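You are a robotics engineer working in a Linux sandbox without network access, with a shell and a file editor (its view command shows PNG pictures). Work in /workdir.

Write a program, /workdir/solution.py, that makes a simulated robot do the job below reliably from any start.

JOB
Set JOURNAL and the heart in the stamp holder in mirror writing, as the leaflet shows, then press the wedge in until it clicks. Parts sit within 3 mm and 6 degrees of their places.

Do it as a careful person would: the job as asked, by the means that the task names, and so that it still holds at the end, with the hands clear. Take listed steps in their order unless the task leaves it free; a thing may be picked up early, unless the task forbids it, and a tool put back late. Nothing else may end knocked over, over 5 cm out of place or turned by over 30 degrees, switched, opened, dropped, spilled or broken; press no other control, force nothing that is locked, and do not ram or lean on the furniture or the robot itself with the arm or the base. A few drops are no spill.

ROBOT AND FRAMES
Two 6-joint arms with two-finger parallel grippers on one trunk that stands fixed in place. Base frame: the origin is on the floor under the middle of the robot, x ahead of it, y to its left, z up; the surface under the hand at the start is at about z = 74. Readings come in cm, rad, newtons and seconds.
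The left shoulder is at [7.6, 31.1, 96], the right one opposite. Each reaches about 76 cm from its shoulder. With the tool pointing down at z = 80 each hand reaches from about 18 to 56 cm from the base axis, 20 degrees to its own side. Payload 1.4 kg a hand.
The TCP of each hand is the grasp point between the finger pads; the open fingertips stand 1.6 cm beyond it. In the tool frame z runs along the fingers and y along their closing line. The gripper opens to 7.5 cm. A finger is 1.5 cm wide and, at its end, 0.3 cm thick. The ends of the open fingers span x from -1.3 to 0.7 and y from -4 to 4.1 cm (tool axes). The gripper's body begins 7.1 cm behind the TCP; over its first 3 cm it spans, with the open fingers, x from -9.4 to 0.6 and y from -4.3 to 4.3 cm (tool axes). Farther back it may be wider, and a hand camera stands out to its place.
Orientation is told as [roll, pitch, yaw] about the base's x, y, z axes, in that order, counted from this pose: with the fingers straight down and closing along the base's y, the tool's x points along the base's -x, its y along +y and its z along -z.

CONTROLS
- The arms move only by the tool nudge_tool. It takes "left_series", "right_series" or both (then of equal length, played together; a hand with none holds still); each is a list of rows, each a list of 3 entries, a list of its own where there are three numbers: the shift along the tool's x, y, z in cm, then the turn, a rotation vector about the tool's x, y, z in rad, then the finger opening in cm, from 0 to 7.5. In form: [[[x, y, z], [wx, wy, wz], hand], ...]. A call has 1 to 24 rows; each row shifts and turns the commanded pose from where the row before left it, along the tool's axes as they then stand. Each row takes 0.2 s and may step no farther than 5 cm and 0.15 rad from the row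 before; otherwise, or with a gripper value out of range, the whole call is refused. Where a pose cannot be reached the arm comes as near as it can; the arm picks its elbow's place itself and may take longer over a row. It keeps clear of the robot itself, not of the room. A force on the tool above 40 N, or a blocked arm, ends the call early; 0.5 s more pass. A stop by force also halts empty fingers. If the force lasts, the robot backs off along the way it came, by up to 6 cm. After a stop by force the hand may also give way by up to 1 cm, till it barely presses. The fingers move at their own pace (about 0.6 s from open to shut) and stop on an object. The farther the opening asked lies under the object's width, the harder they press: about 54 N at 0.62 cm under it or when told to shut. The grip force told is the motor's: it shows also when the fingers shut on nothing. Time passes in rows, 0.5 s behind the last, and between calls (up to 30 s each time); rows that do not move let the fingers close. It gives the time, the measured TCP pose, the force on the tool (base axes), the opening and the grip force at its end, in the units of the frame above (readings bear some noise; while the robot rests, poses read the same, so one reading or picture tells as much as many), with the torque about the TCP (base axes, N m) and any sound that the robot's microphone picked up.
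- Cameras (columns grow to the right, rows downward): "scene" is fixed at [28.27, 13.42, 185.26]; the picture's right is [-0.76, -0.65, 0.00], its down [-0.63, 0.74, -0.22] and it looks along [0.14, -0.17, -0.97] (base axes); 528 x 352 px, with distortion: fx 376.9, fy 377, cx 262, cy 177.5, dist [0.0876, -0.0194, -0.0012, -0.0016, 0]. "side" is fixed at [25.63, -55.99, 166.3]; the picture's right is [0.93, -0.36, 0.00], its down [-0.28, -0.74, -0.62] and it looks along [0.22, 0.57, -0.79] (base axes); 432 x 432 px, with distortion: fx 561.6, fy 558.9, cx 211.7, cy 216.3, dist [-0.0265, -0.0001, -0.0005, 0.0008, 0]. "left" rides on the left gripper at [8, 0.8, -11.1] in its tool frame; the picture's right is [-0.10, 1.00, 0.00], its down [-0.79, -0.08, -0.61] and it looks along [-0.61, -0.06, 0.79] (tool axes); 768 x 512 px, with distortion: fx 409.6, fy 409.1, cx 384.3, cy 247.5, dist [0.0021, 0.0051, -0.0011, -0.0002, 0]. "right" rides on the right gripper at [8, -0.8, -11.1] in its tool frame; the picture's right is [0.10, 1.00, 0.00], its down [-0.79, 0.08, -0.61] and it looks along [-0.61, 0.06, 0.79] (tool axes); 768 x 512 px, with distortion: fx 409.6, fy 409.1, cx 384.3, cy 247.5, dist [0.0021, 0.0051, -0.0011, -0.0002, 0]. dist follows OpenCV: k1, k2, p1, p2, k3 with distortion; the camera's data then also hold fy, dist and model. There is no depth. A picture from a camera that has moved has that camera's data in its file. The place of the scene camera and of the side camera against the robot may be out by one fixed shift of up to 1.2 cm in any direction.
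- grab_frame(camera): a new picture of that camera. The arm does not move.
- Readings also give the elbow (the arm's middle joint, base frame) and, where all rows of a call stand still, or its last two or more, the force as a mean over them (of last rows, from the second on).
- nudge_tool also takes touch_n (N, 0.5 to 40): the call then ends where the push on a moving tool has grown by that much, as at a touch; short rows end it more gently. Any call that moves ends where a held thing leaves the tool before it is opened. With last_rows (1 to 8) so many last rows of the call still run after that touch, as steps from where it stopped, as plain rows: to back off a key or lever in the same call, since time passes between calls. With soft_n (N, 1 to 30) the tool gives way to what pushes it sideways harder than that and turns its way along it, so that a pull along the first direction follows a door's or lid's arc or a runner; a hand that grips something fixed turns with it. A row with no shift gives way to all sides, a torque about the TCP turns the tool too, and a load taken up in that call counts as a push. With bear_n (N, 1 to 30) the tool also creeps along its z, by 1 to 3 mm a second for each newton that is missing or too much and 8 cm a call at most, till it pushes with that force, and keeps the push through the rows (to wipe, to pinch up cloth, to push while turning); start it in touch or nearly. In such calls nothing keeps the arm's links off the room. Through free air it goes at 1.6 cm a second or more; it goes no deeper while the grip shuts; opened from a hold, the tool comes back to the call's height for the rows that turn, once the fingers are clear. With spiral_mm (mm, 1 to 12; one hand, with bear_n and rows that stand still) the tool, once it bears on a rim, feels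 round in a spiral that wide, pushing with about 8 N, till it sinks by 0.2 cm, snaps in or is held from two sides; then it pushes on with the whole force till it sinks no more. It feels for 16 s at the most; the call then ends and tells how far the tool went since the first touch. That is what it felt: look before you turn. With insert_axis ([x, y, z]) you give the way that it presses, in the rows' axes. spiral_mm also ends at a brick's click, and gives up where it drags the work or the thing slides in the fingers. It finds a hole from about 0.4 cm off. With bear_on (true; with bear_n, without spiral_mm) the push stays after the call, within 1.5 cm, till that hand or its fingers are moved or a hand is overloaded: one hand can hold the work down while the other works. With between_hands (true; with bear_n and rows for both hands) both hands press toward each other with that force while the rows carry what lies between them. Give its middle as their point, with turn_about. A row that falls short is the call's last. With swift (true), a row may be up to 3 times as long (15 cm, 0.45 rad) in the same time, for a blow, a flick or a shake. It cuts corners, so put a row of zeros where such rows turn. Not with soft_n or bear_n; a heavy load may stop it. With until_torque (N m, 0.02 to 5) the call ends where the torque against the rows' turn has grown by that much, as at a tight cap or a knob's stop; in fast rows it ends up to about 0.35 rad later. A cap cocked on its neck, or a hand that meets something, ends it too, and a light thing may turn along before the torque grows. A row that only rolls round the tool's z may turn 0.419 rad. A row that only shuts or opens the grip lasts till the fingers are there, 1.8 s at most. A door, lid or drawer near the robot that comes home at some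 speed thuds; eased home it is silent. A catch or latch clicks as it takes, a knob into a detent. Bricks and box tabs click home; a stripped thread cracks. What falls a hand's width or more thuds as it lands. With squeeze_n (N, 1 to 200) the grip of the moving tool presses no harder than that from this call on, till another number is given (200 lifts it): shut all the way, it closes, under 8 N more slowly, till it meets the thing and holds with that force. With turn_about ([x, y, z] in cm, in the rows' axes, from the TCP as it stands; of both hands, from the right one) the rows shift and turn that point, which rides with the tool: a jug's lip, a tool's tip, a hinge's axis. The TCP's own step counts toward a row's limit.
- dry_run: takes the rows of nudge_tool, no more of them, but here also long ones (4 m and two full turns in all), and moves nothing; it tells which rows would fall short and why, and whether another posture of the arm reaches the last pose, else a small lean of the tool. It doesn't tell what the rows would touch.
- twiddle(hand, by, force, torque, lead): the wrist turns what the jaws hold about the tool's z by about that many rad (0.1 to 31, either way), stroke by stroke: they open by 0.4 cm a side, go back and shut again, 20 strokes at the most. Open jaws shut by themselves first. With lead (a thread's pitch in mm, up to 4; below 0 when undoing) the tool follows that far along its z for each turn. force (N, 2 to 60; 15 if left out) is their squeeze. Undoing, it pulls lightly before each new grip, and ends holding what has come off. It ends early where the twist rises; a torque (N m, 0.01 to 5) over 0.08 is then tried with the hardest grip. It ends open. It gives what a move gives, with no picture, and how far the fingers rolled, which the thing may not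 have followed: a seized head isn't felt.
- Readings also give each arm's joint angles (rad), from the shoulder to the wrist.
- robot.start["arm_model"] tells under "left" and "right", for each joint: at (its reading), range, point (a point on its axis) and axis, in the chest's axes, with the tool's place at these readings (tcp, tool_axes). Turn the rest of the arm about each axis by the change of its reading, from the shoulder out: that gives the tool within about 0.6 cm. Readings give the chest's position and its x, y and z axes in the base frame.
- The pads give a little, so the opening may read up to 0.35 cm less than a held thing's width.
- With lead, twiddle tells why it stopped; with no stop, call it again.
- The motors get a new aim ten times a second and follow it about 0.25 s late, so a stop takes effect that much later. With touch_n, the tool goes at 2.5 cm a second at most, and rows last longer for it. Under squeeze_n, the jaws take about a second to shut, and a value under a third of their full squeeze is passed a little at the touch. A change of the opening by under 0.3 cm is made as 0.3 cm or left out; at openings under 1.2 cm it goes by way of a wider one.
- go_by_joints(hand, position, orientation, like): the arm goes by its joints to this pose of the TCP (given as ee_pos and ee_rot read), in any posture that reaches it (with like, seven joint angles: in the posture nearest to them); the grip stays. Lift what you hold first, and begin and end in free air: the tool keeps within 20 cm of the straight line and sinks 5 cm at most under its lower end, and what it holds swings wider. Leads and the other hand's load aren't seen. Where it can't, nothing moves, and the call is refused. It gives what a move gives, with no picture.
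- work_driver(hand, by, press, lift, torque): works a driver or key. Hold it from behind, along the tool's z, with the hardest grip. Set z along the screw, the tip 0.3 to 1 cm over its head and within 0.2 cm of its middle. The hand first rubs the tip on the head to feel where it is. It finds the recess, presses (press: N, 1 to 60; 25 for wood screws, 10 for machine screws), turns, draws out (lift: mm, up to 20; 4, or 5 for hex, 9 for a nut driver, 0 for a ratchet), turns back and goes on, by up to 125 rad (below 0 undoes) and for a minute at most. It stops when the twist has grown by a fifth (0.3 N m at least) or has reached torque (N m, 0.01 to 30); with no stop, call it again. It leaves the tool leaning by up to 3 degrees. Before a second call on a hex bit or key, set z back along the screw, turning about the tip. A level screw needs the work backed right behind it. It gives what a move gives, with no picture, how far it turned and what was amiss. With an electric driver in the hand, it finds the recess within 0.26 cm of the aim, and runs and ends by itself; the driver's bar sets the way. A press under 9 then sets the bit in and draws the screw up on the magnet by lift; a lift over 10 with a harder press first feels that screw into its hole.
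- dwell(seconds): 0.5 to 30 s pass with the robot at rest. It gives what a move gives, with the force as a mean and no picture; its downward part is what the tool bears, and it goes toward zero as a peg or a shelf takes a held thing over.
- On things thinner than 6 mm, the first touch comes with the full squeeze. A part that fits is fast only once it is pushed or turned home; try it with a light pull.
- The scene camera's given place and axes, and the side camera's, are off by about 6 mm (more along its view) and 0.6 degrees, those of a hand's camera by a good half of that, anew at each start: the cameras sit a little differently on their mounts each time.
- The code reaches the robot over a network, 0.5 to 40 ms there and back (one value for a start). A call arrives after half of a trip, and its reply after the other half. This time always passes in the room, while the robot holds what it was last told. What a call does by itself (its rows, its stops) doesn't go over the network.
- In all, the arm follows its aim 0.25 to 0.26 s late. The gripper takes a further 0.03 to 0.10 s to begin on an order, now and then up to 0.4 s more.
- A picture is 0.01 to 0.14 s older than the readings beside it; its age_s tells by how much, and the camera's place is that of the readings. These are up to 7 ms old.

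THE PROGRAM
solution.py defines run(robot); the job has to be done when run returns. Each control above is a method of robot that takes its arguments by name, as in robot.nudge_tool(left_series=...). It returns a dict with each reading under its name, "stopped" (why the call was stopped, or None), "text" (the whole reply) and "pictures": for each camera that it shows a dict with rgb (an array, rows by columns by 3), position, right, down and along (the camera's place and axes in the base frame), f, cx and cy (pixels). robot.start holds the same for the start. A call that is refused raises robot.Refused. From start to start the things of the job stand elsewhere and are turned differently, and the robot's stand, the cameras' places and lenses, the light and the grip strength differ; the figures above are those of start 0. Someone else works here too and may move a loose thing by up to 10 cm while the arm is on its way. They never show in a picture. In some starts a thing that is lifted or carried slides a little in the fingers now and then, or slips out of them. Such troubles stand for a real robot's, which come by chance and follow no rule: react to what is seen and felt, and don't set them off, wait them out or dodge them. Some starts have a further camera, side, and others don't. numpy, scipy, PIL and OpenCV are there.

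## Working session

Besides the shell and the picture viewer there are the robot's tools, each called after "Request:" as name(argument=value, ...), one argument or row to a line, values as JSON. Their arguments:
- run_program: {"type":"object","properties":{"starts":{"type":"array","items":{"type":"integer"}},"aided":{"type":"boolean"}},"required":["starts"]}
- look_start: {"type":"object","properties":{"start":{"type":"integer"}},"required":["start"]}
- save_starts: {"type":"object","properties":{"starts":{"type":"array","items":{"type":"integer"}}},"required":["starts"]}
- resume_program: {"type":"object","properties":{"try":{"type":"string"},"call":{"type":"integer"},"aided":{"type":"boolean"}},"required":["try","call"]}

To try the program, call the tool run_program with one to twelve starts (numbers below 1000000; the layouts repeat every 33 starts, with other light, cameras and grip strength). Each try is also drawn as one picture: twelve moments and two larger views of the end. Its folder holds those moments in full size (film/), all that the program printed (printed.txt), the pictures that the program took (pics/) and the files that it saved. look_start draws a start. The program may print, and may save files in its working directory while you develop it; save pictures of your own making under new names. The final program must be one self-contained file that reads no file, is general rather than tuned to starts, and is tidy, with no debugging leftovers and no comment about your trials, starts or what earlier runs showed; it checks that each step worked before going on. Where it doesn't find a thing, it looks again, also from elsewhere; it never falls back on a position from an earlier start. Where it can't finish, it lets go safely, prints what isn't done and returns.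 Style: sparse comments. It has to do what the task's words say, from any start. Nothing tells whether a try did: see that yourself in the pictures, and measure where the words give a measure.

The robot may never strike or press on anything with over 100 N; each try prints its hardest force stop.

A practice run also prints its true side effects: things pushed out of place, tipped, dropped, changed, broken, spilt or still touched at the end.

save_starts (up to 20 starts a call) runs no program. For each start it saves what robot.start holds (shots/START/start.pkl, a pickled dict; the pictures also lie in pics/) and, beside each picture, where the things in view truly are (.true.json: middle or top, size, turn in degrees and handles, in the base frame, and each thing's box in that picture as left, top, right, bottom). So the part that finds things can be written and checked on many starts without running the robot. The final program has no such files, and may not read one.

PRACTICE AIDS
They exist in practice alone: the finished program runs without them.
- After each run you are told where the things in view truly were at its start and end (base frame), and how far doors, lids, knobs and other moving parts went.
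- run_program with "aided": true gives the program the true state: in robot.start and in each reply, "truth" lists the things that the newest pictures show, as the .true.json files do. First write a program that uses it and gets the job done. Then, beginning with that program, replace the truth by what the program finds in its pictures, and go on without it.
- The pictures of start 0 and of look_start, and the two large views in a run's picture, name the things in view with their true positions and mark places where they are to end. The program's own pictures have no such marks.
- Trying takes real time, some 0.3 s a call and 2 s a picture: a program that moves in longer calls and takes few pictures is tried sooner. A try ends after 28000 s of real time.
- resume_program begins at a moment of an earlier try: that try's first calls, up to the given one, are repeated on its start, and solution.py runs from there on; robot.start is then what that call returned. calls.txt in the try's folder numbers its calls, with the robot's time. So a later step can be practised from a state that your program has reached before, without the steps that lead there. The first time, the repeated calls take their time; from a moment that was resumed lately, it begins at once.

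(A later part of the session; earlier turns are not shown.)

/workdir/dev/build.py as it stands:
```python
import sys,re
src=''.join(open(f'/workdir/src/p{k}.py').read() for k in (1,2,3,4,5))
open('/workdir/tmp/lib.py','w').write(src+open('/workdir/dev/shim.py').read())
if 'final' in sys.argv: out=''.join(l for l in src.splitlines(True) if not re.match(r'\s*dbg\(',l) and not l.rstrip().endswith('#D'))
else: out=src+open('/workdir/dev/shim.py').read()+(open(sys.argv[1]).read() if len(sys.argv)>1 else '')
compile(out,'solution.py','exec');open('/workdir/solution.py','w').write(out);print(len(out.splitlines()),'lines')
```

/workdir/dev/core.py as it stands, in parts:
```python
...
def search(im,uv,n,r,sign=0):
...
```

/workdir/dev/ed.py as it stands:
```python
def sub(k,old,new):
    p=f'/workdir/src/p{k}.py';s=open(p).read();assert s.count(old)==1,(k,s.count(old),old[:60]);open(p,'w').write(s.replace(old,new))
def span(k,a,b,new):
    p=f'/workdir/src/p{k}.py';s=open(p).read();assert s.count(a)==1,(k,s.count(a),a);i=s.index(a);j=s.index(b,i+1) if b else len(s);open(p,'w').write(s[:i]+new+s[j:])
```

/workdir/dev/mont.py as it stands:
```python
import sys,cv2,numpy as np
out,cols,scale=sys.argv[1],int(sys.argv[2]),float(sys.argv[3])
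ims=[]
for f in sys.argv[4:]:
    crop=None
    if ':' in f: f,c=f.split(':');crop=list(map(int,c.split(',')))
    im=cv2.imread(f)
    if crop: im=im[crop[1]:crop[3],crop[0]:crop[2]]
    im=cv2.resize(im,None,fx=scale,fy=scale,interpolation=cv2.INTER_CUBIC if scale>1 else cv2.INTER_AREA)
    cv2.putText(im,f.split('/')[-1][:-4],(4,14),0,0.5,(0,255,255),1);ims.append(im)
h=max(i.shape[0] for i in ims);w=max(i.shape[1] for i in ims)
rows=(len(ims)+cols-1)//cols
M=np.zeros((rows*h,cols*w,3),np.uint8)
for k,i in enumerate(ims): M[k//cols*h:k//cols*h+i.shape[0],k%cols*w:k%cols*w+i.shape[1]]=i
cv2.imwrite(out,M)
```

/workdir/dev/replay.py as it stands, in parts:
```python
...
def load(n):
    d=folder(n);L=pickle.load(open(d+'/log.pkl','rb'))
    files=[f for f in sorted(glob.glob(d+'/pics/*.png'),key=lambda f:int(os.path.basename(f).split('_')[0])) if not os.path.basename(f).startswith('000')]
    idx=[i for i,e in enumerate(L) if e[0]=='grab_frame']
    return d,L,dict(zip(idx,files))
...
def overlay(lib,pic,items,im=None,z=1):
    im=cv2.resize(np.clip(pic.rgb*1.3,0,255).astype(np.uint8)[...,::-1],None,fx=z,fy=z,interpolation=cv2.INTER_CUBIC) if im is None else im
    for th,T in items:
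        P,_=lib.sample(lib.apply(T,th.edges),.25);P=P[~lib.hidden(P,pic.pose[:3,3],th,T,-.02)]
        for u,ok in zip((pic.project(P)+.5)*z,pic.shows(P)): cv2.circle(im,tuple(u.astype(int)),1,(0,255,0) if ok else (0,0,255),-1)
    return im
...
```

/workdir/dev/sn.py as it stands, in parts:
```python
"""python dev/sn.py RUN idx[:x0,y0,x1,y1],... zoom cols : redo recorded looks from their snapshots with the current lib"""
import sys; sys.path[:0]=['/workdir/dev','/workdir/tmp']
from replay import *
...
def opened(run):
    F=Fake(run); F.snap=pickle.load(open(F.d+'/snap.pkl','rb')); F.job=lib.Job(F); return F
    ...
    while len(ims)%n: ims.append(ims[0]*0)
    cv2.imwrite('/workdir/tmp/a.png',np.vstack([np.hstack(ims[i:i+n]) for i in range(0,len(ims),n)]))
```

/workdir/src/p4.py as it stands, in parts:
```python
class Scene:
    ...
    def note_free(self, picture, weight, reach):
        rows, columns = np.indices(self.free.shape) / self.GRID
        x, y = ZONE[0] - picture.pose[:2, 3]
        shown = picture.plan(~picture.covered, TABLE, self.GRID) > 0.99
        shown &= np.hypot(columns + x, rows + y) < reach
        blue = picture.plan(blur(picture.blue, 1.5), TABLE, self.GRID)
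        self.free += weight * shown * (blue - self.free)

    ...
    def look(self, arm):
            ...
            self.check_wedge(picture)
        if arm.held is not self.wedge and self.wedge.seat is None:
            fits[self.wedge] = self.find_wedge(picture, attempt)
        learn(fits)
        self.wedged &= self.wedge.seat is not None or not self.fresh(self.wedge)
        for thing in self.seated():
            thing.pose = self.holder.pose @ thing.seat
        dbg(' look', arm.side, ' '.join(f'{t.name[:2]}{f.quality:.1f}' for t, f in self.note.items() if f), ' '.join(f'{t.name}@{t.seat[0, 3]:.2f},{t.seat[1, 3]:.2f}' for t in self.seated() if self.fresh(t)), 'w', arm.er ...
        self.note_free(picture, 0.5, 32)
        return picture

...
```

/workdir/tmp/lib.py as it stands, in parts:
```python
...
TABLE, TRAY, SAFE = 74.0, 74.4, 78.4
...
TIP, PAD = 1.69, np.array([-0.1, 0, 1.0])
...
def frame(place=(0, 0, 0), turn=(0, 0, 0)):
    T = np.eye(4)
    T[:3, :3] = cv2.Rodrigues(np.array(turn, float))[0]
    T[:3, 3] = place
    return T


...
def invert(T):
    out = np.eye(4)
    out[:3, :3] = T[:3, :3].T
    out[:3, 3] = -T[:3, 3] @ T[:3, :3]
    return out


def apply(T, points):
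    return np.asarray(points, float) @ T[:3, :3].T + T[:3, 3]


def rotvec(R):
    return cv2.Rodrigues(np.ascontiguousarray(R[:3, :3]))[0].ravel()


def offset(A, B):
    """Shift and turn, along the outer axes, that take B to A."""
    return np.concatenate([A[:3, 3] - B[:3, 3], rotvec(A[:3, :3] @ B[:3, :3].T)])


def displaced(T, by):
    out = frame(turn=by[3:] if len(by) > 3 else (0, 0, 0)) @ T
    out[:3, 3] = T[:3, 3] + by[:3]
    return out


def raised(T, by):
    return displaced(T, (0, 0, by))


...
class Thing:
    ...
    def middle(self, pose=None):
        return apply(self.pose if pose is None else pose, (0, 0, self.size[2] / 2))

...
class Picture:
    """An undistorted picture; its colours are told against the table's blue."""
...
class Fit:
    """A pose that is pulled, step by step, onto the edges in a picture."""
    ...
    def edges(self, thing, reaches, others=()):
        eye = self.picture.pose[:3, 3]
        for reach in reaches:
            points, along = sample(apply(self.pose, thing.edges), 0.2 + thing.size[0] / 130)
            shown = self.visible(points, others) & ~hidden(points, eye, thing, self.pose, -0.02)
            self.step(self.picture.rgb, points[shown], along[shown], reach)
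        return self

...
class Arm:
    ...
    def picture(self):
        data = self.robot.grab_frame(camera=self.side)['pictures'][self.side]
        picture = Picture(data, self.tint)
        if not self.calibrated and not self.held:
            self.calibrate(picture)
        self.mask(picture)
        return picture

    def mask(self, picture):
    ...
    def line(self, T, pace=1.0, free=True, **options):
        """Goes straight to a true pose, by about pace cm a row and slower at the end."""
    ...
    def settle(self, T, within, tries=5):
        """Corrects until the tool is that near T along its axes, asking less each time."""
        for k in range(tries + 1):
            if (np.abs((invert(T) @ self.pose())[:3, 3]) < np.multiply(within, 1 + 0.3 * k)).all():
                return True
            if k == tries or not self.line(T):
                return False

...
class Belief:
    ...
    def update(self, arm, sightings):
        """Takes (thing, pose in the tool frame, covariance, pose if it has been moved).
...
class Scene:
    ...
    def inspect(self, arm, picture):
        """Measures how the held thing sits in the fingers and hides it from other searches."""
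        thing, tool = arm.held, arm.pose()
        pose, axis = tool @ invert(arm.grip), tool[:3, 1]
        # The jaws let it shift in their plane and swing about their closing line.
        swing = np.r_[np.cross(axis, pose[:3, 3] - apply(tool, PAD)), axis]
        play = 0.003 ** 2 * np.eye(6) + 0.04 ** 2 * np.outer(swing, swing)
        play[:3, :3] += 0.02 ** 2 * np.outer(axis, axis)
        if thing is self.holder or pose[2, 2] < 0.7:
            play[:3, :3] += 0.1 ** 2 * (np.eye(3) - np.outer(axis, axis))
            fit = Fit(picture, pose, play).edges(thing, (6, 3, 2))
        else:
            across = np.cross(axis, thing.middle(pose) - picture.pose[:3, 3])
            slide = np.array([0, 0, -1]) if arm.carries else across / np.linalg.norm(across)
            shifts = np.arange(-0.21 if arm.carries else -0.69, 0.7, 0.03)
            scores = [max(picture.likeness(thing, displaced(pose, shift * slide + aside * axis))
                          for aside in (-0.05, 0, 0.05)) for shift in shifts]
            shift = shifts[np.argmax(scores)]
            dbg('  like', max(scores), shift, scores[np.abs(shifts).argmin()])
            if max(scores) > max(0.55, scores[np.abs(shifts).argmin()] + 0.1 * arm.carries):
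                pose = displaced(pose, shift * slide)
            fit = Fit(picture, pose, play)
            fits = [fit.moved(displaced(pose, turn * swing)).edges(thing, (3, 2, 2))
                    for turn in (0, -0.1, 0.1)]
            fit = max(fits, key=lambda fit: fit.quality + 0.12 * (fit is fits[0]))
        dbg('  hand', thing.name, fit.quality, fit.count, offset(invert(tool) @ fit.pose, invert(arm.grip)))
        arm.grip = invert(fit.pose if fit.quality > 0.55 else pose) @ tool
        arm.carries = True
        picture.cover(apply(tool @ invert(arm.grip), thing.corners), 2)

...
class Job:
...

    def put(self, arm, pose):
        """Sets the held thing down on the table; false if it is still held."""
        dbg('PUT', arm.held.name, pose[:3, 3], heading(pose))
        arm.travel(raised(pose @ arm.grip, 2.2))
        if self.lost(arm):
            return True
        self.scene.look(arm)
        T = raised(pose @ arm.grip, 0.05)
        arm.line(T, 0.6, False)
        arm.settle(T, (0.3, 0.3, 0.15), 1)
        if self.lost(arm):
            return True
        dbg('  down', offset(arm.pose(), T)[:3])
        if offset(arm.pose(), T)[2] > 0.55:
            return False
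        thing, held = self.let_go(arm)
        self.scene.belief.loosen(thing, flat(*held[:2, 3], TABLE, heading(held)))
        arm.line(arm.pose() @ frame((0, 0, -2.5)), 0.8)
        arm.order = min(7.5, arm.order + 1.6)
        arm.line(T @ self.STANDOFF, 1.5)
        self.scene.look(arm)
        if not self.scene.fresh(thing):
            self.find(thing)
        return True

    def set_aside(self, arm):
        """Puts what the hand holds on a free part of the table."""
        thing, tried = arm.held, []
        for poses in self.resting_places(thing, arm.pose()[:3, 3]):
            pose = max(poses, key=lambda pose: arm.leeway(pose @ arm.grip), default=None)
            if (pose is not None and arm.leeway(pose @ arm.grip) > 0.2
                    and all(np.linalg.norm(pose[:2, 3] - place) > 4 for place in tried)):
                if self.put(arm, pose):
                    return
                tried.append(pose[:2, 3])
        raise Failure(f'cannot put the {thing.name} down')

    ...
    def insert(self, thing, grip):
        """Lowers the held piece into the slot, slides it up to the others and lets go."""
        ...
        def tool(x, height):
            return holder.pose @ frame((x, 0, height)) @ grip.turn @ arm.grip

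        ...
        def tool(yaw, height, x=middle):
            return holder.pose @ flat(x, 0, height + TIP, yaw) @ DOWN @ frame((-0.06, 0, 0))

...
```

```bash
cd /workdir && cat dev/replay.py | cut -c1-220; cat > tmp/sl.py <<'E'
import sys; sys.path[:0]=['/workdir/dev','/workdir/tmp']
from sn import *
from lib import *
import json
F=opened('039_start145'); job=F.job; snap=F.snap[22]
for arm,d in zip(job.arms,snap['arms']): vars(arm).update(copy.deepcopy(d)); arm.held=job.things.get(d['held'])
arm=job.arms[1]; thing=arm.held; tool=arm.pose(); ims=[]
print('grip',invert(arm.grip))
for k in (27,30,35,40,100 -1,230):
    f=f'/workdir/runs/038_start145/pics/{k:03d}_right'
    d=json.load(open(f+'.json')); d['rgb']=cv2.imread(f+'.png')[...,::-1]
    p=Picture(d,arm.tint); arm.mask(p)
    pose=tool@invert(arm.grip); axis=tool[:3,1]
    swing=np.r_[np.cross(axis,pose[:3,3]-apply(tool,PAD)),axis]
    play=0.003**2*np.eye(6)+0.04**2*np.outer(swing,swing); play[:3,:3]+=0.02**2*np.outer(axis,axis)+0.1**2*(np.eye(3)-np.outer(axis,axis))
    res=[]
    for dx in np.arange(-1.2,1.3,0.3):
      for dz in np.arange(-1.2,0.4,0.15):
        for t in (-0.06,0,0.06):
            g=displaced(pose@frame((dx,0,dz)),t*swing)
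            fit=Fit(p,g,play).edges(thing,(6,3,2)); o=invert(pose)@fit.pose
            res.append((fit.agree.sum()/(fit.count+10),fit.count,o[:3,3],rotvec(o),fit.pose))
    res.sort(key=lambda r:-r[0])
    fit=Fit(p,pose,play).edges(thing,(6,3,2)); print(k,'plain',fit.quality)
    for r in res[:3]: print('  ',round(r[0],2),r[1],r[2],r[3])
    ims.append(overlay(lib,p,[(thing,res[0][4])],z=1)[:300,200:620])
cv2.imwrite('/workdir/tmp/a.png',np.vstack([np.hstack(ims[:3]),np.hstack(ims[3:])]))
E
time python tmp/sl.py
```

```text
import sys,os,glob,pickle,numpy as np,cv2
sys.path.insert(0,'/workdir/tmp')
def folder(n):
    return n if os.path.isdir(str(n)) else glob.glob(f'/workdir/runs/{n}*')[0]
def load(n):
    d=folder(n);L=pickle.load(open(d+'/log.pkl','rb'))
    files=[f for f in sorted(glob.glob(d+'/pics/*.png'),key=lambda f:int(os.path.basename(f).split('_')[0])) if not os.path.basename(f).startswith('000')]
    idx=[i for i,e in enumerate(L) if e[0]=='grab_frame']
    return d,L,dict(zip(idx,files))
def rgb(f): return cv2.imread(f)[...,::-1].copy()
class End(BaseException): pass
class Fake:
    Refused=type('Refused',(Exception,),{})
    def __init__(s,n,stop=None):
        s.d,s.L,s.F=load(n);s.i=0;s.stop=stop;s.start=dict(s.L[0][2])
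        s.start['pictures']={k:dict(v,rgb=rgb(f'{s.d}/pics/000_{k}.png')) for k,v in s.start['pictures'].items()}
    def reply(s,i):
        n,k,x=s.L[i];x=dict(x)
        if n=='grab_frame': x['pictures']={c:dict(v,rgb=rgb(s.F[i])) for c,v in x['pictures'].items()}
        return x
    def __getattr__(s,n):
        def f(**k):
            s.i+=1
            if s.i>=len(s.L) or (s.stop and s.i>s.stop) or s.L[s.i][0]!=n or set(k)!=set(s.L[s.i][1]): raise End(s.i)
            return s.reply(s.i)
        return f
def overlay(lib,pic,items,im=None,z=1):
    im=cv2.resize(np.clip(pic.rgb*1.3,0,255).astype(np.uint8)[...,::-1],None,fx=z,fy=z,interpolation=cv2.INTER_CUBIC) if im is None else im
    for th,T in items:
        P,_=lib.sample(lib.apply(T,th.edges),.25);P=P[~lib.hidden(P,pic.pose[:3,3],th,T,-.02)]
        for u,ok in zip((pic.project(P)+.5)*z,pic.shows(P)): cv2.circle(im,tuple(u.astype(int)),1,(0,255,0) if ok else (0,0,255),-1)
    return im
if __name__=='__main__':
    d,L,F=load(sys.argv[1]);cols,sc=sys.argv[2:4];out=[]
    for a in sys.argv[4:]:
        i,_,c=a.partition(':');out.append(F[int(i)]+(':'+c if c else ''))
    os.system(f'python /workdir/dev/mont.py /workdir/tmp/a.png {cols} {sc} '+' '.join(out))
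grip [[ 0.74 -0.   -0.67  0.81]
 [-0.   -1.    0.    0.  ]
 [-0.67  0.   -0.74  2.14]
 [ 0.    0.    0.    1.  ]]
27 plain 0.5703703703703704
   0.55 270 [-0.    0.03  0.15] [-0. -0. -0.]
   0.54 270 [-0.01  0.03  0.15] [-0. -0. -0.]
   0.53 270 [-0.01  0.03  0.15] [-0. -0. -0.]
30 plain 0.21481481481481482
   0.53 277 [-0.05 -0.   -0.65] [ 0.   -0.01  0.  ]
   0.53 277 [ 0.01 -0.   -0.65] [ 0.   -0.01  0.  ]
   0.53 278 [ 0.01 -0.   -0.65] [ 0.   -0.01  0.  ]
35 plain 0.20955882352941177
   0.63 277 [ 0.03 -0.   -0.64] [ 0.   -0.02  0.  ]
   0.63 277 [ 0.02 -0.   -0.64] [ 0.   -0.02  0.  ]
   0.62 277 [ 0.02 -0.   -0.64] [ 0.   -0.02  0.  ]
40 plain 0.1992619926199262
   0.62 277 [ 0.02 -0.   -0.64] [ 0.   -0.02  0.  ]
   0.62 277 [ 0.02 -0.   -0.64] [ 0.   -0.02  0.  ]
   0.61 277 [ 0.03 -0.   -0.64] [ 0.   -0.02  0.  ]
99 plain 0.3505535055350554
   0.53 277 [ 0.03  0.   -0.65] [ 0.   -0.02 -0.  ]
   0.53 277 [ 0.03  0.   -0.65] [ 0.   -0.02 -0.  ]
   0.53 277 [ 0.02  0.01 -0.65] [ 0.   -0.02 -0.  ]
230 plain 0.22878228782287824
   0.53 277 [ 0.05  0.   -0.65] [ 0.   -0.02  0.  ]
   0.52 277 [ 0.05 -0.   -0.65] [ 0.   -0.02  0.  ]
   0.52 277 [ 0.06 -0.   -0.65] [ 0.   -0.02  0.  ]
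real	0m27.016s
user	0m27.144s
sys	0m0.068s
```

View /workdir/tmp/a.png

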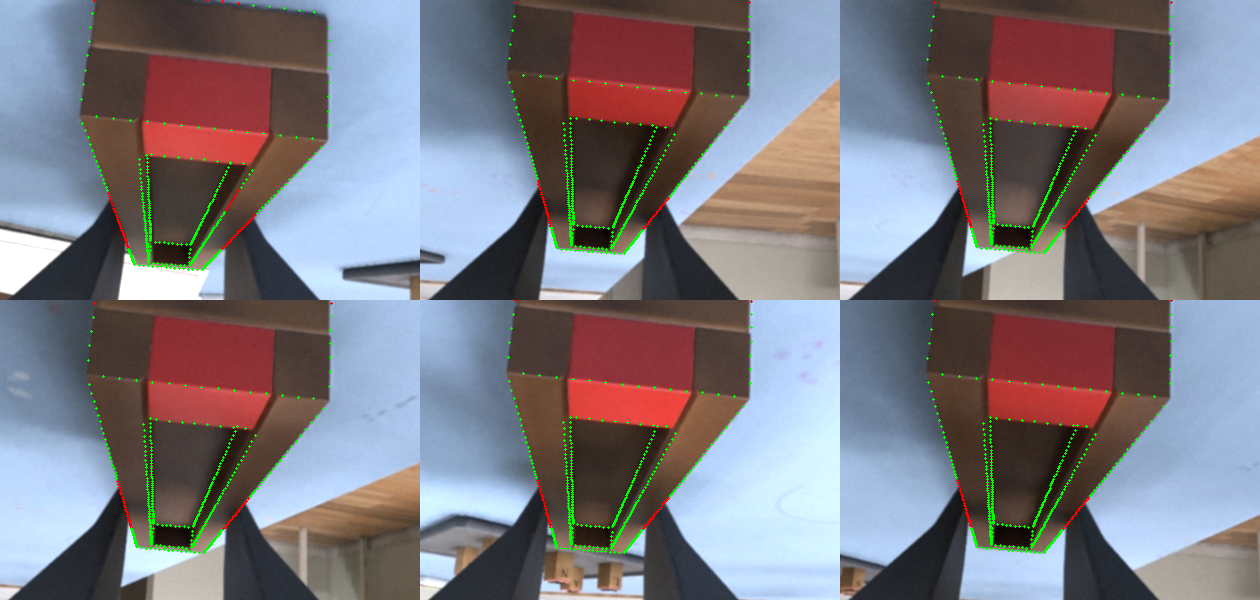

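```bash
cd /workdir && grep -v like runs/036_start129/dbg.txt | awk '$1>=262 && $1<=290' | grep -v -e 'holder 0' | cut -c1-130; python dev/sn.py 4 3 036_start129:271:330,120,440,220 036_start129:273 036_start129:277 036_start119:269 036_start119:271 036_start90:312 2>&1 | grep -e hand -e like -e Error
```

```text
265  at grip [-0.03 -0.03  0.  ]
266  shut 1.70 [-0.05 -0.06  0.02]
267   hand heart 0.55 38 [-0.06  0.   -0.07 -0.    0.02  0.  ]
267  look right ho0.6  w [ 0.    0.   -0.01]
269   hand heart 0.59 37 [-0.    0.01  0.    0.   -0.   -0.  ]
269  look right ho1.0 J@6.42,0.02 w [0.   0.   0.01]
269 INSERT heart [ 3.71 -0.23  4.55] 0.06
272   lower 2.85 [ 0.09 -0.11 -0.11] [-1.5, -1.9, 1.5]
273   hand heart 0.62 40 [ 0.36 -0.03 -0.02 -0.    0.18 -0.  ]
273  look right ho0.7 N@-0.07,0.03 A@-1.77,0.03 w [ 0.   -0.02  0.01]
273   hover [0.43 0.01 2.71]
275   ready [-0.04  0.02  2.6 ]
276   lower 1.60 [ 0.2  -0.1   0.04] [-2.3, -2.1, 1.8]
277   slid [ 0.35 -0.    1.6 ] [1.0, 2.5, -1.3]
278   lower 1.00 [ 0.1  -0.03  0.19] [-0.7, -0.3, 4.7]
282  look right ho0.8 O@4.91,-0.07 U@3.25,-0.00 R@1.59,-0.00 N@0.00,-0.00 A@-1.65,-0.00 L@-3.17,-0.00 w [-0.01 -0.    0.01]
282 find heart [30.28  3.86]
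285  look left ho0.8 J@6.46,0.02 O@4.94,0.02 U@3.27,0.02 R@1.68,0.02 N@0.02,0.02 A@-1.65,0.02 L@-3.10,0.01 heart@-5.11,0.01 w [-0.
285 PICK wedge right [ 39.3  -27.84  74.4 ] 1.21 tilt 0.00 span 1.80 at [ 0.3  -0.    2.99]
288    holder 1.00 27 ends 12 12 True 34.77 35.06
288    wedge 2.39 [ 39.25 -27.99  74.45]
288  look right T0.7 S0.8 we0.8  w [-0.01  0.   -0.02]
KeyError: 271
```

```bash
cd /workdir && python dev/sn.py 3 3 036_start129:267:320,90,460,220 036_start129:269 036_start129:273 036_start119:267 036_start119:271 036_start90:312 2>&1 | grep -e hand -e like -e Error
```

```text
267   like 0.93 -0.12 0.70
267   hand heart 0.55 38 [-0.06  0.   -0.07 -0.    0.02  0.  ]
269   like 0.92 0.00 0.92
269   hand heart 0.59 37 [-0.    0.01  0.    0.   -0.   -0.  ]
273   like 0.92 0.03 0.91
273   hand heart 0.62 40 [ 0.36 -0.03 -0.02 -0.    0.18 -0.  ]
KeyError: 267
```

View /workdir/tmp/a.png

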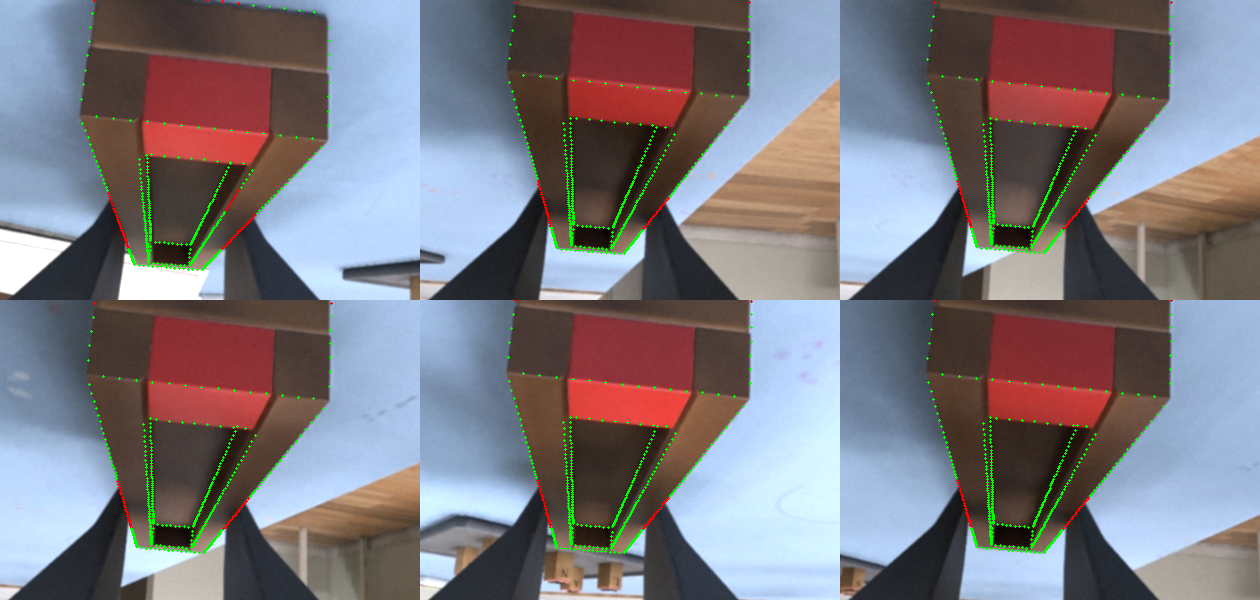

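```bash
cd /workdir && i=$(grep 'hand heart' runs/036_start119/dbg.txt | awk '{print $1}' | tr '\n' ' '); echo $i; set -- $i; python dev/sn.py 3 3 036_start129:267:320,90,460,220 036_start129:269 036_start129:273 036_start119:$2 036_start119:271 036_start90:312 2>&1 | grep -e hand -e Error
```

```text
269 271 275
267   hand heart 0.55 38 [-0.06  0.   -0.07 -0.    0.02  0.  ]
269   hand heart 0.59 37 [-0.    0.01  0.    0.   -0.   -0.  ]
273   hand heart 0.62 40 [ 0.36 -0.03 -0.02 -0.    0.18 -0.  ]
271   hand heart 0.62 39 [ 0.32 -0.04 -0.01  0.    0.15 -0.  ]
271   hand heart 0.62 39 [ 0.32 -0.04 -0.01  0.    0.15 -0.  ]
312   hand heart 0.57 35 [ 0.33 -0.   -0.01 -0.    0.17  0.  ]
```

View /workdir/tmp/a.png

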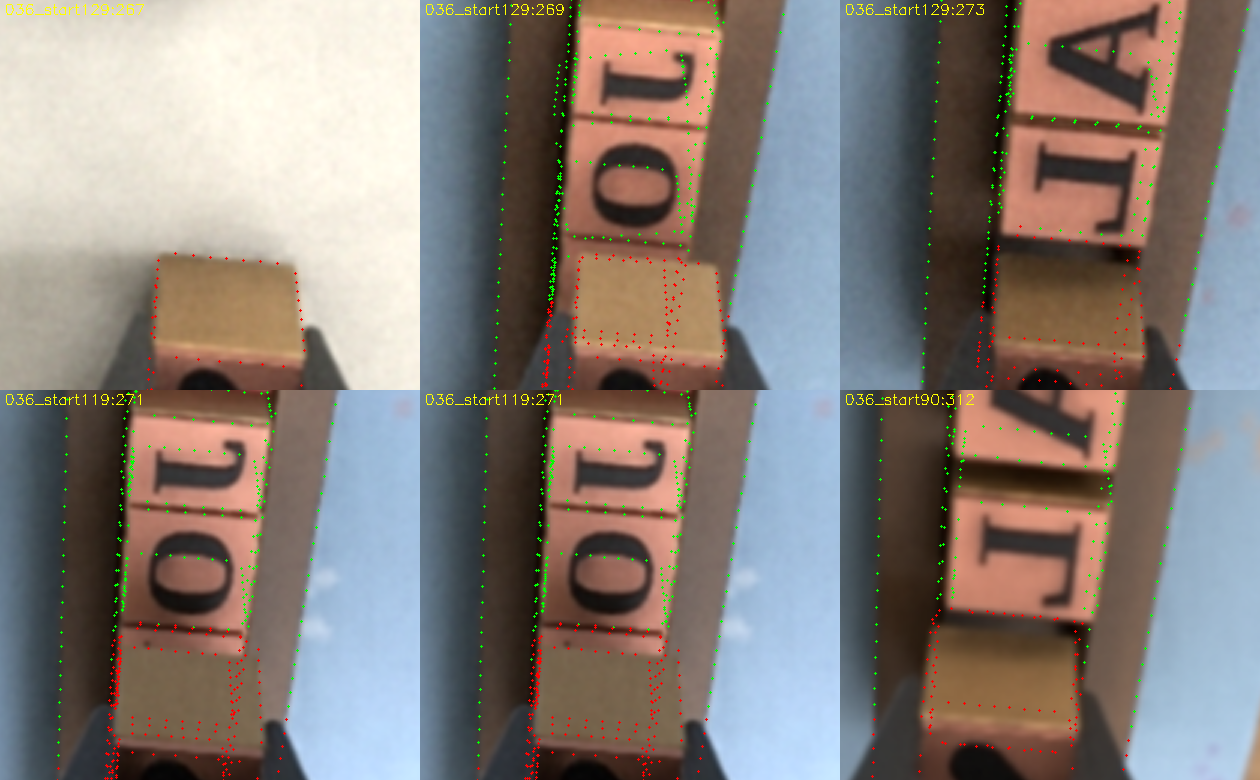

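```bash
cd /workdir && cat > tmp/e1.py <<'E'
import sys; sys.path.insert(0,'/workdir/dev')
from ed import *
sub(4,'''            fit = Fit(picture, pose, play).edges(thing, (6, 3, 2))
        else:
''','''            drops = np.arange(0, 1.5 if arm.carries else 0.1, 0.2)
            fits = [Fit(picture, displaced(raised(pose, -drop), turn * swing), play)
                    .edges(thing, (6, 3, 2)) for drop in drops for turn in (0, -0.08, 0.08)]
            enough, bonus = 0.42, 0.06
        else:
''')
sub(4,'''            fit = max(fits, key=lambda fit: fit.quality + 0.12 * (fit is fits[0]))
''','''            enough, bonus = 0.55, 0.3 if arm.carries else 0.12
        fit = max(fits, key=lambda fit: fit.quality + bonus * (fit is fits[0]))
''')
sub(4,'fit.pose if fit.quality > 0.55 else pose','fit.pose if fit.quality > enough else pose')
E
python tmp/e1.py && python dev/build.py && cat > dev/hh.py <<'E'
import sys; sys.path[:0]=['/workdir/dev','/workdir/tmp']
from sn import *
from lib import invert
import re
for r in sorted(glob.glob('/workdir/runs/03[3-9]_*')):
    if not os.path.exists(r+'/snap.pkl') or not os.path.isdir(r+'/pics'): continue
    try: F=opened(r)
    except Exception as e: continue
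    carried=None
    for i,snap in F.snap.items():
        d=snap['arms'][snap['side']=='right']
        if d['held']!='holder' or i not in F.F: continue
        job=F.job
        for arm,dd in zip(job.arms,snap['arms']): vars(arm).update(copy.deepcopy(dd)); arm.held=job.things.get(dd['held'])
        arm=job.arms[snap['side']=='right']; F.i=i-1; del lib._OUT[:]
        arm.errors[9:]=0
        before=arm.pose()@invert(arm.grip); was=arm.carries
        job.scene.inspect(arm,arm.picture()); after=arm.pose()@invert(arm.grip)
        tr=[t for t in F.L[i][2].get('truth',[]) if 'holder' in str(t.get('name'))]
        z=tr[0].get('middle',[0,0,np.nan])[2] if tr else np.nan
        q=re.search(r'hand holder (\S+) (\d+)',lib._OUT[-1])
        o=invert(before)@after
        print(r[14:],i,int(was),q.group(1),q.group(2),'%.2f %.2f %.2f'%(o[0,3],o[2,3],lib.rotvec(o)[1]),'zerr %.2f %.2f'%(arm.held.middle(before)[2]-z,arm.held.middle(after)[2]-z),flush=True)
E
time python dev/hh.py > tmp/hh.txt; wc -l tmp/hh.txt; awk '{a=$6<0?-$6:$6;b=$7<0?-$7:$7;c=$8<0?-$8:$8;e=$11<0?-$11:$11; if(a>0.3||b>0.27||c>0.05||e>0.25||$4<0.43)print}' tmp/hh.txt
```

```text
1779 lines
131 tmp/hh.txt
033_start82 37 0 0.59 232 -0.02 0.00 -0.01 zerr nan nan
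033_start82 40 1 0.63 232 -0.02 -0.01 0.00 zerr nan nan
033_start83 24 0 0.59 245 -0.21 0.16 0.01 zerr nan nan
033_start83 27 1 0.51 245 0.00 -0.03 -0.00 zerr nan nan
033_start84 28 0 0.51 267 -0.09 0.01 -0.00 zerr nan nan
033_start84 30 1 0.52 267 -0.06 -0.02 -0.01 zerr nan nan
033_start86 22 0 0.61 274 0.02 0.09 -0.00 zerr nan nan
033_start86 24 1 0.54 273 -0.01 -0.00 -0.00 zerr nan nan
033_start89 24 0 0.50 234 -0.05 0.18 0.01 zerr nan nan
033_start89 27 1 0.48 236 -0.01 0.15 -0.00 zerr nan nan
033_start90 22 0 0.78 226 0.01 -0.03 -0.00 zerr nan nan
033_start90 26 1 0.98 223 -0.01 -0.14 -0.00 zerr nan nan
033_start90 55 0 0.43 236 0.12 -0.05 0.00 zerr nan nan
033_start90 57 1 0.44 236 0.13 -0.06 0.00 zerr nan nan
033_start92 23 0 0.79 148 0.05 0.02 -0.01 zerr nan nan
033_start92 26 1 0.80 146 -0.02 -0.28 0.04 zerr nan nan
033_start93 24 0 0.36 269 -0.00 0.00 0.00 zerr nan nan
033_start93 27 1 0.48 267 -0.12 0.05 0.00 zerr nan nan
033_start93 42 0 0.59 250 -0.05 0.17 0.02 zerr nan nan
033_start93 45 1 0.50 248 -0.01 -0.03 -0.01 zerr nan nan
033_start95 25 0 0.47 264 0.11 -0.09 -0.00 zerr nan nan
033_start95 27 1 0.59 264 0.08 -0.12 0.00 zerr nan nan
033_start96 27 0 0.68 276 -0.02 0.08 0.01 zerr nan nan
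033_start96 30 1 0.65 277 -0.02 0.06 0.01 zerr nan nan
033_start96 41 0 0.48 231 0.02 0.06 -0.01 zerr nan nan
033_start96 44 1 0.47 231 0.02 0.04 -0.01 zerr nan nan
033_start97 36 0 0.41 279 -0.00 0.00 0.00 zerr nan nan
033_start97 39 1 0.44 279 0.41 -0.02 -0.01 zerr nan nan
034_start100 23 0 0.52 260 -0.11 0.01 0.01 zerr nan nan
034_start100 25 1 0.51 261 -0.11 -0.01 0.00 zerr nan nan
034_start101 22 0 0.47 265 0.12 0.12 0.00 zerr nan nan
034_start101 24 1 0.51 267 -0.03 -0.39 0.01 zerr nan nan
034_start102 25 0 0.47 260 -0.08 0.23 -0.00 zerr nan nan
034_start102 27 1 0.45 260 -0.08 0.23 -0.00 zerr nan nan
034_start102 39 0 0.59 236 -0.02 0.10 0.01 zerr nan nan
034_start102 42 1 0.57 237 -0.00 0.00 -0.00 zerr nan nan
034_start103 29 0 0.50 280 0.20 -0.06 -0.00 zerr nan nan
034_start103 31 1 0.50 280 0.20 -0.06 -0.00 zerr nan nan
034_start104 25 0 0.50 229 -0.05 -0.05 0.01 zerr nan nan
034_start104 28 1 0.54 228 -0.04 -0.06 0.01 zerr nan nan
034_start105 26 0 0.47 276 0.04 -0.01 0.00 zerr nan nan
034_start105 28 1 0.47 276 0.05 -0.01 0.00 zerr nan nan
034_start105 41 0 0.63 243 -0.07 0.04 -0.00 zerr nan nan
034_start105 44 1 0.62 243 -0.02 -0.00 -0.00 zerr nan nan
034_start106 35 0 0.39 277 0.00 0.00 0.00 zerr nan nan
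034_start106 38 1 0.40 277 -0.00 -0.00 0.00 zerr nan nan
034_start106 53 0 0.48 245 0.07 0.02 -0.01 zerr nan nan
034_start106 56 1 0.54 249 0.07 -0.24 0.00 zerr nan nan
034_start107 34 0 0.45 262 0.10 0.10 -0.00 zerr nan nan
034_start107 36 1 0.68 221 0.10 0.09 -0.00 zerr nan nan
034_start108 27 0 0.55 276 0.14 0.04 0.00 zerr nan nan
034_start108 29 1 0.54 276 0.13 0.04 0.00 zerr nan nan
034_start84 38 0 0.51 258 0.03 0.06 -0.00 zerr nan nan
034_start84 40 1 0.51 258 0.05 0.02 -0.01 zerr nan nan
034_start90 23 0 0.73 224 0.01 0.07 -0.00 zerr nan nan
034_start90 27 1 0.99 224 -0.01 -0.14 -0.00 zerr nan nan
034_start90 40 0 0.48 239 0.04 -0.10 -0.00 zerr nan nan
034_start90 42 1 0.45 241 0.07 -0.11 0.00 zerr nan nan
034_start94 24 0 0.61 182 0.00 0.08 0.00 zerr nan nan
034_start94 28 1 0.99 177 0.02 0.08 -0.00 zerr nan nan
035_start109 31 0 0.60 246 0.01 -0.09 0.01 zerr nan nan
035_start109 33 1 0.57 248 -0.04 -0.01 -0.00 zerr nan nan
035_start110 23 0 0.48 276 0.04 -0.07 -0.00 zerr nan nan
035_start110 25 1 0.57 276 0.02 -0.07 -0.00 zerr nan nan
035_start111 23 0 0.66 261 -0.15 -0.05 0.01 zerr nan nan
035_start111 25 1 0.69 261 0.00 0.00 0.00 zerr nan nan
035_start112 32 0 0.30 263 0.00 0.00 0.00 zerr nan nan
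035_start112 34 1 0.48 265 -0.11 0.21 0.00 zerr nan nan
035_start113 30 0 0.56 245 0.01 -0.04 0.01 zerr nan nan
035_start113 33 1 0.51 245 -0.02 -0.01 -0.00 zerr nan nan
035_start114 28 0 0.48 225 -0.02 -0.05 -0.01 zerr nan nan
035_start114 31 1 0.61 224 -0.08 -0.07 -0.01 zerr nan nan
035_start115 23 0 0.48 236 0.00 0.10 -0.01 zerr nan nan
035_start115 26 1 0.50 236 -0.02 0.08 -0.01 zerr nan nan
035_start116 26 0 0.50 242 -0.14 0.13 0.00 zerr nan nan
035_start116 29 1 0.49 242 -0.17 0.10 -0.00 zerr nan nan
035_start118 26 0 0.47 264 0.12 0.01 -0.01 zerr nan nan
035_start118 28 1 0.50 264 0.11 0.00 -0.01 zerr nan nan
035_start119 42 0 0.46 279 0.02 0.15 0.00 zerr nan nan
035_start119 44 1 0.56 279 0.01 0.15 0.00 zerr nan nan
035_start120 28 0 0.41 262 0.00 0.00 0.00 zerr nan nan
035_start120 30 1 0.31 268 0.00 0.00 0.00 zerr nan nan
035_start120 42 0 0.56 232 -0.14 0.06 0.01 zerr nan nan
035_start120 45 1 0.63 232 0.01 -0.02 -0.00 zerr nan nan
035_start121 25 0 0.43 265 -0.10 0.15 -0.00 zerr nan nan
035_start121 27 1 0.72 266 -0.10 0.17 -0.00 zerr nan nan
035_start121 39 0 0.58 239 0.09 -0.02 0.01 zerr nan nan
035_start121 42 1 0.61 239 0.00 -0.01 0.00 zerr nan nan
036_start118 30 0 0.46 265 -0.00 -0.00 -0.00 zerr nan nan
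036_start118 40 0 0.46 211 0.10 0.05 0.00 zerr nan nan
036_start118 42 1 0.55 211 0.10 0.03 0.00 zerr nan nan
036_start119 28 0 0.48 278 -0.01 0.14 0.00 zerr nan nan
036_start119 30 1 0.53 278 -0.01 0.14 0.00 zerr nan nan
036_start122 23 0 0.48 256 -0.07 0.01 0.01 zerr nan nan
036_start122 26 1 0.41 256 -0.00 0.00 0.00 zerr nan nan
036_start124 31 0 0.52 264 0.02 0.04 0.01 zerr nan nan
036_start124 33 1 0.51 285 -0.02 -1.01 0.00 zerr nan nan
036_start124 45 0 0.58 232 0.05 0.10 0.01 zerr nan nan
036_start124 48 1 0.65 235 0.04 -0.24 0.01 zerr nan nan
036_start124 105 0 0.60 229 -0.04 0.07 -0.00 zerr nan nan
036_start124 107 1 0.57 230 -0.02 -0.01 -0.00 zerr nan nan
036_start125 25 0 0.76 139 0.06 0.14 0.00 zerr nan nan
036_start125 28 1 0.79 140 -0.10 -0.58 0.08 zerr nan nan
036_start126 23 0 0.45 272 0.08 0.13 -0.00 zerr nan nan
036_start126 25 1 0.44 271 0.13 0.04 0.01 zerr nan nan
036_start126 39 0 0.58 234 -0.09 0.07 0.02 zerr nan nan
036_start126 42 1 0.59 237 -0.00 -0.01 -0.00 zerr nan nan
036_start129 25 0 0.64 267 -0.00 -0.02 0.00 zerr nan nan
036_start129 27 1 0.64 267 -0.00 -0.02 0.00 zerr nan nan
036_start129 38 0 0.53 235 0.02 0.08 -0.01 zerr nan nan
036_start129 41 1 0.61 235 0.02 0.05 -0.00 zerr nan nan
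036_start129 82 0 0.57 241 -0.07 0.05 0.00 zerr nan nan
036_start129 84 1 0.57 239 -0.04 0.01 -0.00 zerr nan nan
036_start130 23 0 0.45 277 0.22 0.04 0.02 zerr nan nan
036_start130 26 1 0.44 287 0.17 -0.30 0.00 zerr nan nan
036_start131 27 0 0.47 267 0.01 0.05 0.00 zerr nan nan
036_start131 29 1 0.46 267 0.00 0.04 0.00 zerr nan nan
036_start132 23 0 0.79 221 -0.01 0.02 0.00 zerr nan nan
036_start132 26 1 0.77 222 -0.00 -0.02 0.00 zerr nan nan
036_start132 39 0 0.65 243 0.13 0.12 -0.00 zerr nan nan
036_start132 41 1 0.56 242 0.02 -0.00 0.00 zerr nan nan
036_start90 22 0 0.72 227 0.01 0.03 -0.00 zerr nan nan
036_start90 25 1 0.63 228 -0.00 -0.00 -0.00 zerr nan nan
036_start90 198 0 0.42 239 -0.28 -0.10 0.03 zerr nan nan
036_start90 200 1 0.41 241 0.00 0.00 0.00 zerr nan nan
036_start94 25 0 0.58 181 0.00 0.11 -0.00 zerr nan nan
036_start94 28 1 0.98 177 0.02 0.05 0.00 zerr nan nan
036_start94 42 0 0.52 241 -0.12 0.05 0.02 zerr nan nan
036_start94 45 1 0.47 240 -0.12 0.02 0.01 zerr nan nan
039_start145 22 0 0.51 269 0.02 0.16 0.00 zerr nan nan
039_start145 24 1 0.47 269 -0.03 0.14 -0.00 zerr nan nan
real	0m50.804s
user	0m49.335s
sys	0m1.830s
```

```bash
cd /workdir && python - <<'E'
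import pickle
L=pickle.load(open('runs/036_start124/log.pkl','rb'))
print([t for t in L[33][2]['truth']][:1])
E
sed -i 's/enough, bonus = 0.42, 0.06/enough, bonus = 0.33, 0.06/' src/p4.py && python dev/build.py
```

```text
[{'name': 'stamp holder', 'centre': [30.7, -2.1, 77.1], 'size': [16.4, 3.6, 2.1], 'yaw': 137.0, 'tilt': 2, 'foot_top_z': [75.9, 78.3]}]
1779 lines
```

```bash
cd /workdir && sed -i "s/get('middle'/get('centre'/; s/03\[3-9\]_/03[0-9]_/" dev/hh.py && python dev/hh.py > tmp/hh.txt; wc -l < tmp/hh.txt; awk '$11!="nan"{a=$6<0?-$6:$6;b=$7<0?-$7:$7;c=$8<0?-$8:$8;e=$11<0?-$11:$11; if(a>0.3||b>0.27||c>0.05||e>0.3||$4<0.4)print}' tmp/hh.txt | head -40; awk '$11!="nan"{n++;a+=$10*$10;b+=$11*$11}END{print n,sqrt(a/n),sqrt(b/n)}' tmp/hh.txt
```

```text
153
030_start91 34 0 0.55 276 0.01 -0.40 -0.01 zerr -0.08 -0.48
030_start91 37 1 0.71 276 0.01 -0.29 -0.01 zerr 0.11 -0.18
033_start92 26 1 0.80 146 -0.02 -0.28 0.04 zerr 0.48 0.20
033_start93 24 0 0.36 269 -0.15 0.09 -0.01 zerr -0.05 0.04
033_start97 36 0 0.41 279 0.40 -0.01 -0.01 zerr -0.08 -0.09
033_start97 39 1 0.44 279 0.41 -0.02 -0.01 zerr 0.13 0.11
034_start101 24 1 0.51 267 -0.03 -0.39 0.01 zerr 0.58 0.18
034_start106 35 0 0.39 277 0.10 0.08 -0.01 zerr -0.05 0.02
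035_start112 32 0 0.30 263 0.00 0.00 0.00 zerr -0.05 -0.05
035_start120 30 1 0.31 268 0.00 0.00 0.00 zerr -0.13 -0.13
036_start124 33 1 0.51 285 -0.02 -1.01 0.00 zerr -0.29 -1.30
036_start125 28 1 0.79 140 -0.10 -0.58 0.08 zerr 1.02 0.43
036_start130 26 1 0.44 287 0.17 -0.30 0.00 zerr 0.06 -0.25
153 0.15224 0.169376
```

```bash
cd /workdir && grep -h STOP runs/03[0-6]*/dbg.txt | cut -c1-230 | head -5; grep -c STOP runs/03[0-6]*/dbg.txt | grep -v ':0' | tr '\n' ' '; grep -h '  down' runs/036*/dbg.txt runs/039*/dbg.txt | tr -d '[]' | awk '{print $5}' | sort -n | tail -8 | tr '\n' ' '
sed -i 's/enough, bonus = 0.33, 0.06/enough, bonus = 0.4, 0.2/' src/p4.py && python dev/build.py; python dev/hh.py > tmp/hh.txt; awk '$11!="nan"{a=$6<0?-$6:$6;b=$7<0?-$7:$7;c=$8<0?-$8:$8;e=$11<0?-$11:$11; if(a>0.3||b>0.27||c>0.05||e>0.3)print}' tmp/hh.txt | head -40; awk '$11!="nan"{n++;a+=$10*$10;b+=$11*$11}END{print n,sqrt(a/n),sqrt(b/n)}' tmp/hh.txt
```

```text
370 STOP stopped in row 2 (left hand): the force on the tool passed its limit at 42 N (the readings are from after the stop); the commanded pose is now the measured one time_s: 541.8
 31 STOP stopped in row 5 (right hand): the held thing left the tool; the commanded pose is now the measured one time_s: 58.5
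 40 STOP stopped in row 11 (right hand): the held thing left the tool; the commanded pose is now the measured one time_s: 70.8
361 STOP stopped in row 2 (left hand): the force on the tool passed its limit at 42 N (the readings are from after the stop); the commanded pose is now the measured one time_s: 533.5
 23 STOP None time_s: 46.8
runs/030_start80/dbg.txt:1 runs/030_start81/dbg.txt:2 runs/030_start87/dbg.txt:1 runs/033_start90/dbg.txt:7 runs/033_start93/dbg.txt:1 runs/034_start106/dbg.txt:2 runs/034_start90/dbg.txt:7 runs/034_start94/dbg.txt:7 runs/036_start118/dbg.txt:1 0.12 0.16 0.16 0.17 0.19 0.35 0.41 0.49 1779 lines
030_start91 34 0 0.55 276 0.01 -0.40 -0.01 zerr -0.08 -0.48
030_start91 37 1 0.71 276 0.01 -0.29 -0.01 zerr 0.11 -0.18
033_start92 26 1 0.80 146 -0.02 -0.28 0.04 zerr 0.48 0.20
033_start97 36 0 0.41 279 0.40 -0.01 -0.01 zerr -0.08 -0.09
033_start97 39 1 0.44 279 0.41 -0.02 -0.01 zerr 0.13 0.11
034_start101 24 1 0.51 267 -0.03 -0.39 0.01 zerr 0.58 0.18
036_start124 33 1 0.42 222 0.02 -0.04 0.00 zerr -0.29 -0.33
036_start125 28 1 0.79 140 -0.10 -0.58 0.08 zerr 1.02 0.43
153 0.15224 0.133297
```

```bash
cd /workdir && cat > tmp/e2.py <<'E'
import sys; sys.path.insert(0,'/workdir/dev')
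from ed import *
sub(5,'def put(self, arm, pose):','def put(self, arm, pose, slack=0.0):')
sub(5,'''        arm.line(T, 0.6, False)
        arm.settle(T, (0.3, 0.3, 0.15), 1)
''','''        # A thing that has slid down in the fingers meets the table sooner.
        slack += 1.5 if arm.line(T, 0.6, False) else 0.55
        arm.settle(T, (0.3, 0.3, 0.15), 1)
''')
sub(5,'if offset(arm.pose(), T)[2] > 0.55:','if offset(arm.pose(), T)[2] > slack:')
sub(5,'''                if self.put(arm, pose):
                    return
''','''                if self.put(arm, pose, 0.4 * len(tried)):
                    return
''')
sub(4,'        self.note_free(picture, 0.5, 32)\n','        self.note_free(picture, 0.5, min(32, 2 * (picture.pose[2, 3] - TABLE)))\n')
E
python tmp/e2.py && python dev/build.py && sed -n '/def inspect/,/def find_holder/p' src/p4.py
```

```text
1780 lines
    def inspect(self, arm, picture):
        """Measures how the held thing sits in the fingers and hides it from other searches."""
        thing, tool = arm.held, arm.pose()
        pose, axis = tool @ invert(arm.grip), tool[:3, 1]
        # The jaws let it shift in their plane and swing about their closing line.
        swing = np.r_[np.cross(axis, pose[:3, 3] - apply(tool, PAD)), axis]
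        play = 0.003 ** 2 * np.eye(6) + 0.04 ** 2 * np.outer(swing, swing)
        play[:3, :3] += 0.02 ** 2 * np.outer(axis, axis)
        if thing is self.holder or pose[2, 2] < 0.7:
            play[:3, :3] += 0.1 ** 2 * (np.eye(3) - np.outer(axis, axis))
            drops = np.arange(0, 1.5 if arm.carries else 0.1, 0.2)
            fits = [Fit(picture, displaced(raised(pose, -drop), turn * swing), play)
                    .edges(thing, (6, 3, 2)) for drop in drops for turn in (0, -0.08, 0.08)]
            enough, bonus = 0.4, 0.2
        else:
            across = np.cross(axis, thing.middle(pose) - picture.pose[:3, 3])
            slide = np.array([0, 0, -1]) if arm.carries else across / np.linalg.norm(across)
            shifts = np.arange(-0.21 if arm.carries else -0.69, 0.7, 0.03)
            scores = [max(picture.likeness(thing, displaced(pose, shift * slide + aside * axis))
                          for aside in (-0.05, 0, 0.05)) for shift in shifts]
            shift = shifts[np.argmax(scores)]
            dbg('  like', max(scores), shift, scores[np.abs(shifts).argmin()])
            if max(scores) > max(0.55, scores[np.abs(shifts).argmin()] + 0.1 * arm.carries):
                pose = displaced(pose, shift * slide)
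            fit = Fit(picture, pose, play)
            fits = [fit.moved(displaced(pose, turn * swing)).edges(thing, (3, 2, 2))
                    for turn in (0, -0.1, 0.1)]
            enough, bonus = 0.55, 0.3 if arm.carries else 0.12
        fit = max(fits, key=lambda fit: fit.quality + bonus * (fit is fits[0]))
        dbg('  hand', thing.name, fit.quality, fit.count, offset(invert(tool) @ fit.pose, invert(arm.grip)))
        arm.grip = invert(fit.pose if fit.quality > enough else pose) @ tool
        arm.carries = True
        picture.cover(apply(tool @ invert(arm.grip), thing.corners), 2)

    def find_holder(self, picture, attempt):
```

```bash
cd /workdir && python - <<'E'
import cv2,numpy as np,glob
out=[]
for r in ('037_start138','038_start153','038_start155'):
    fs=sorted(glob.glob(f'runs/{r}/pics/*_scene.png')); print(r,[f[-13:] for f in fs])
    fl=sorted(glob.glob(f'runs/{r}/film/*.png'))
    out.append(np.hstack([cv2.resize(cv2.imread(f),(400,267)) for f in (fl[0],fl[2],fl[3])]))
cv2.imwrite('tmp/a.png',np.vstack(out))
E
```

```text
037_start138 ['000_scene.png', '003_scene.png']
038_start153 ['000_scene.png', '003_scene.png']
038_start155 ['000_scene.png', '004_scene.png']
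```

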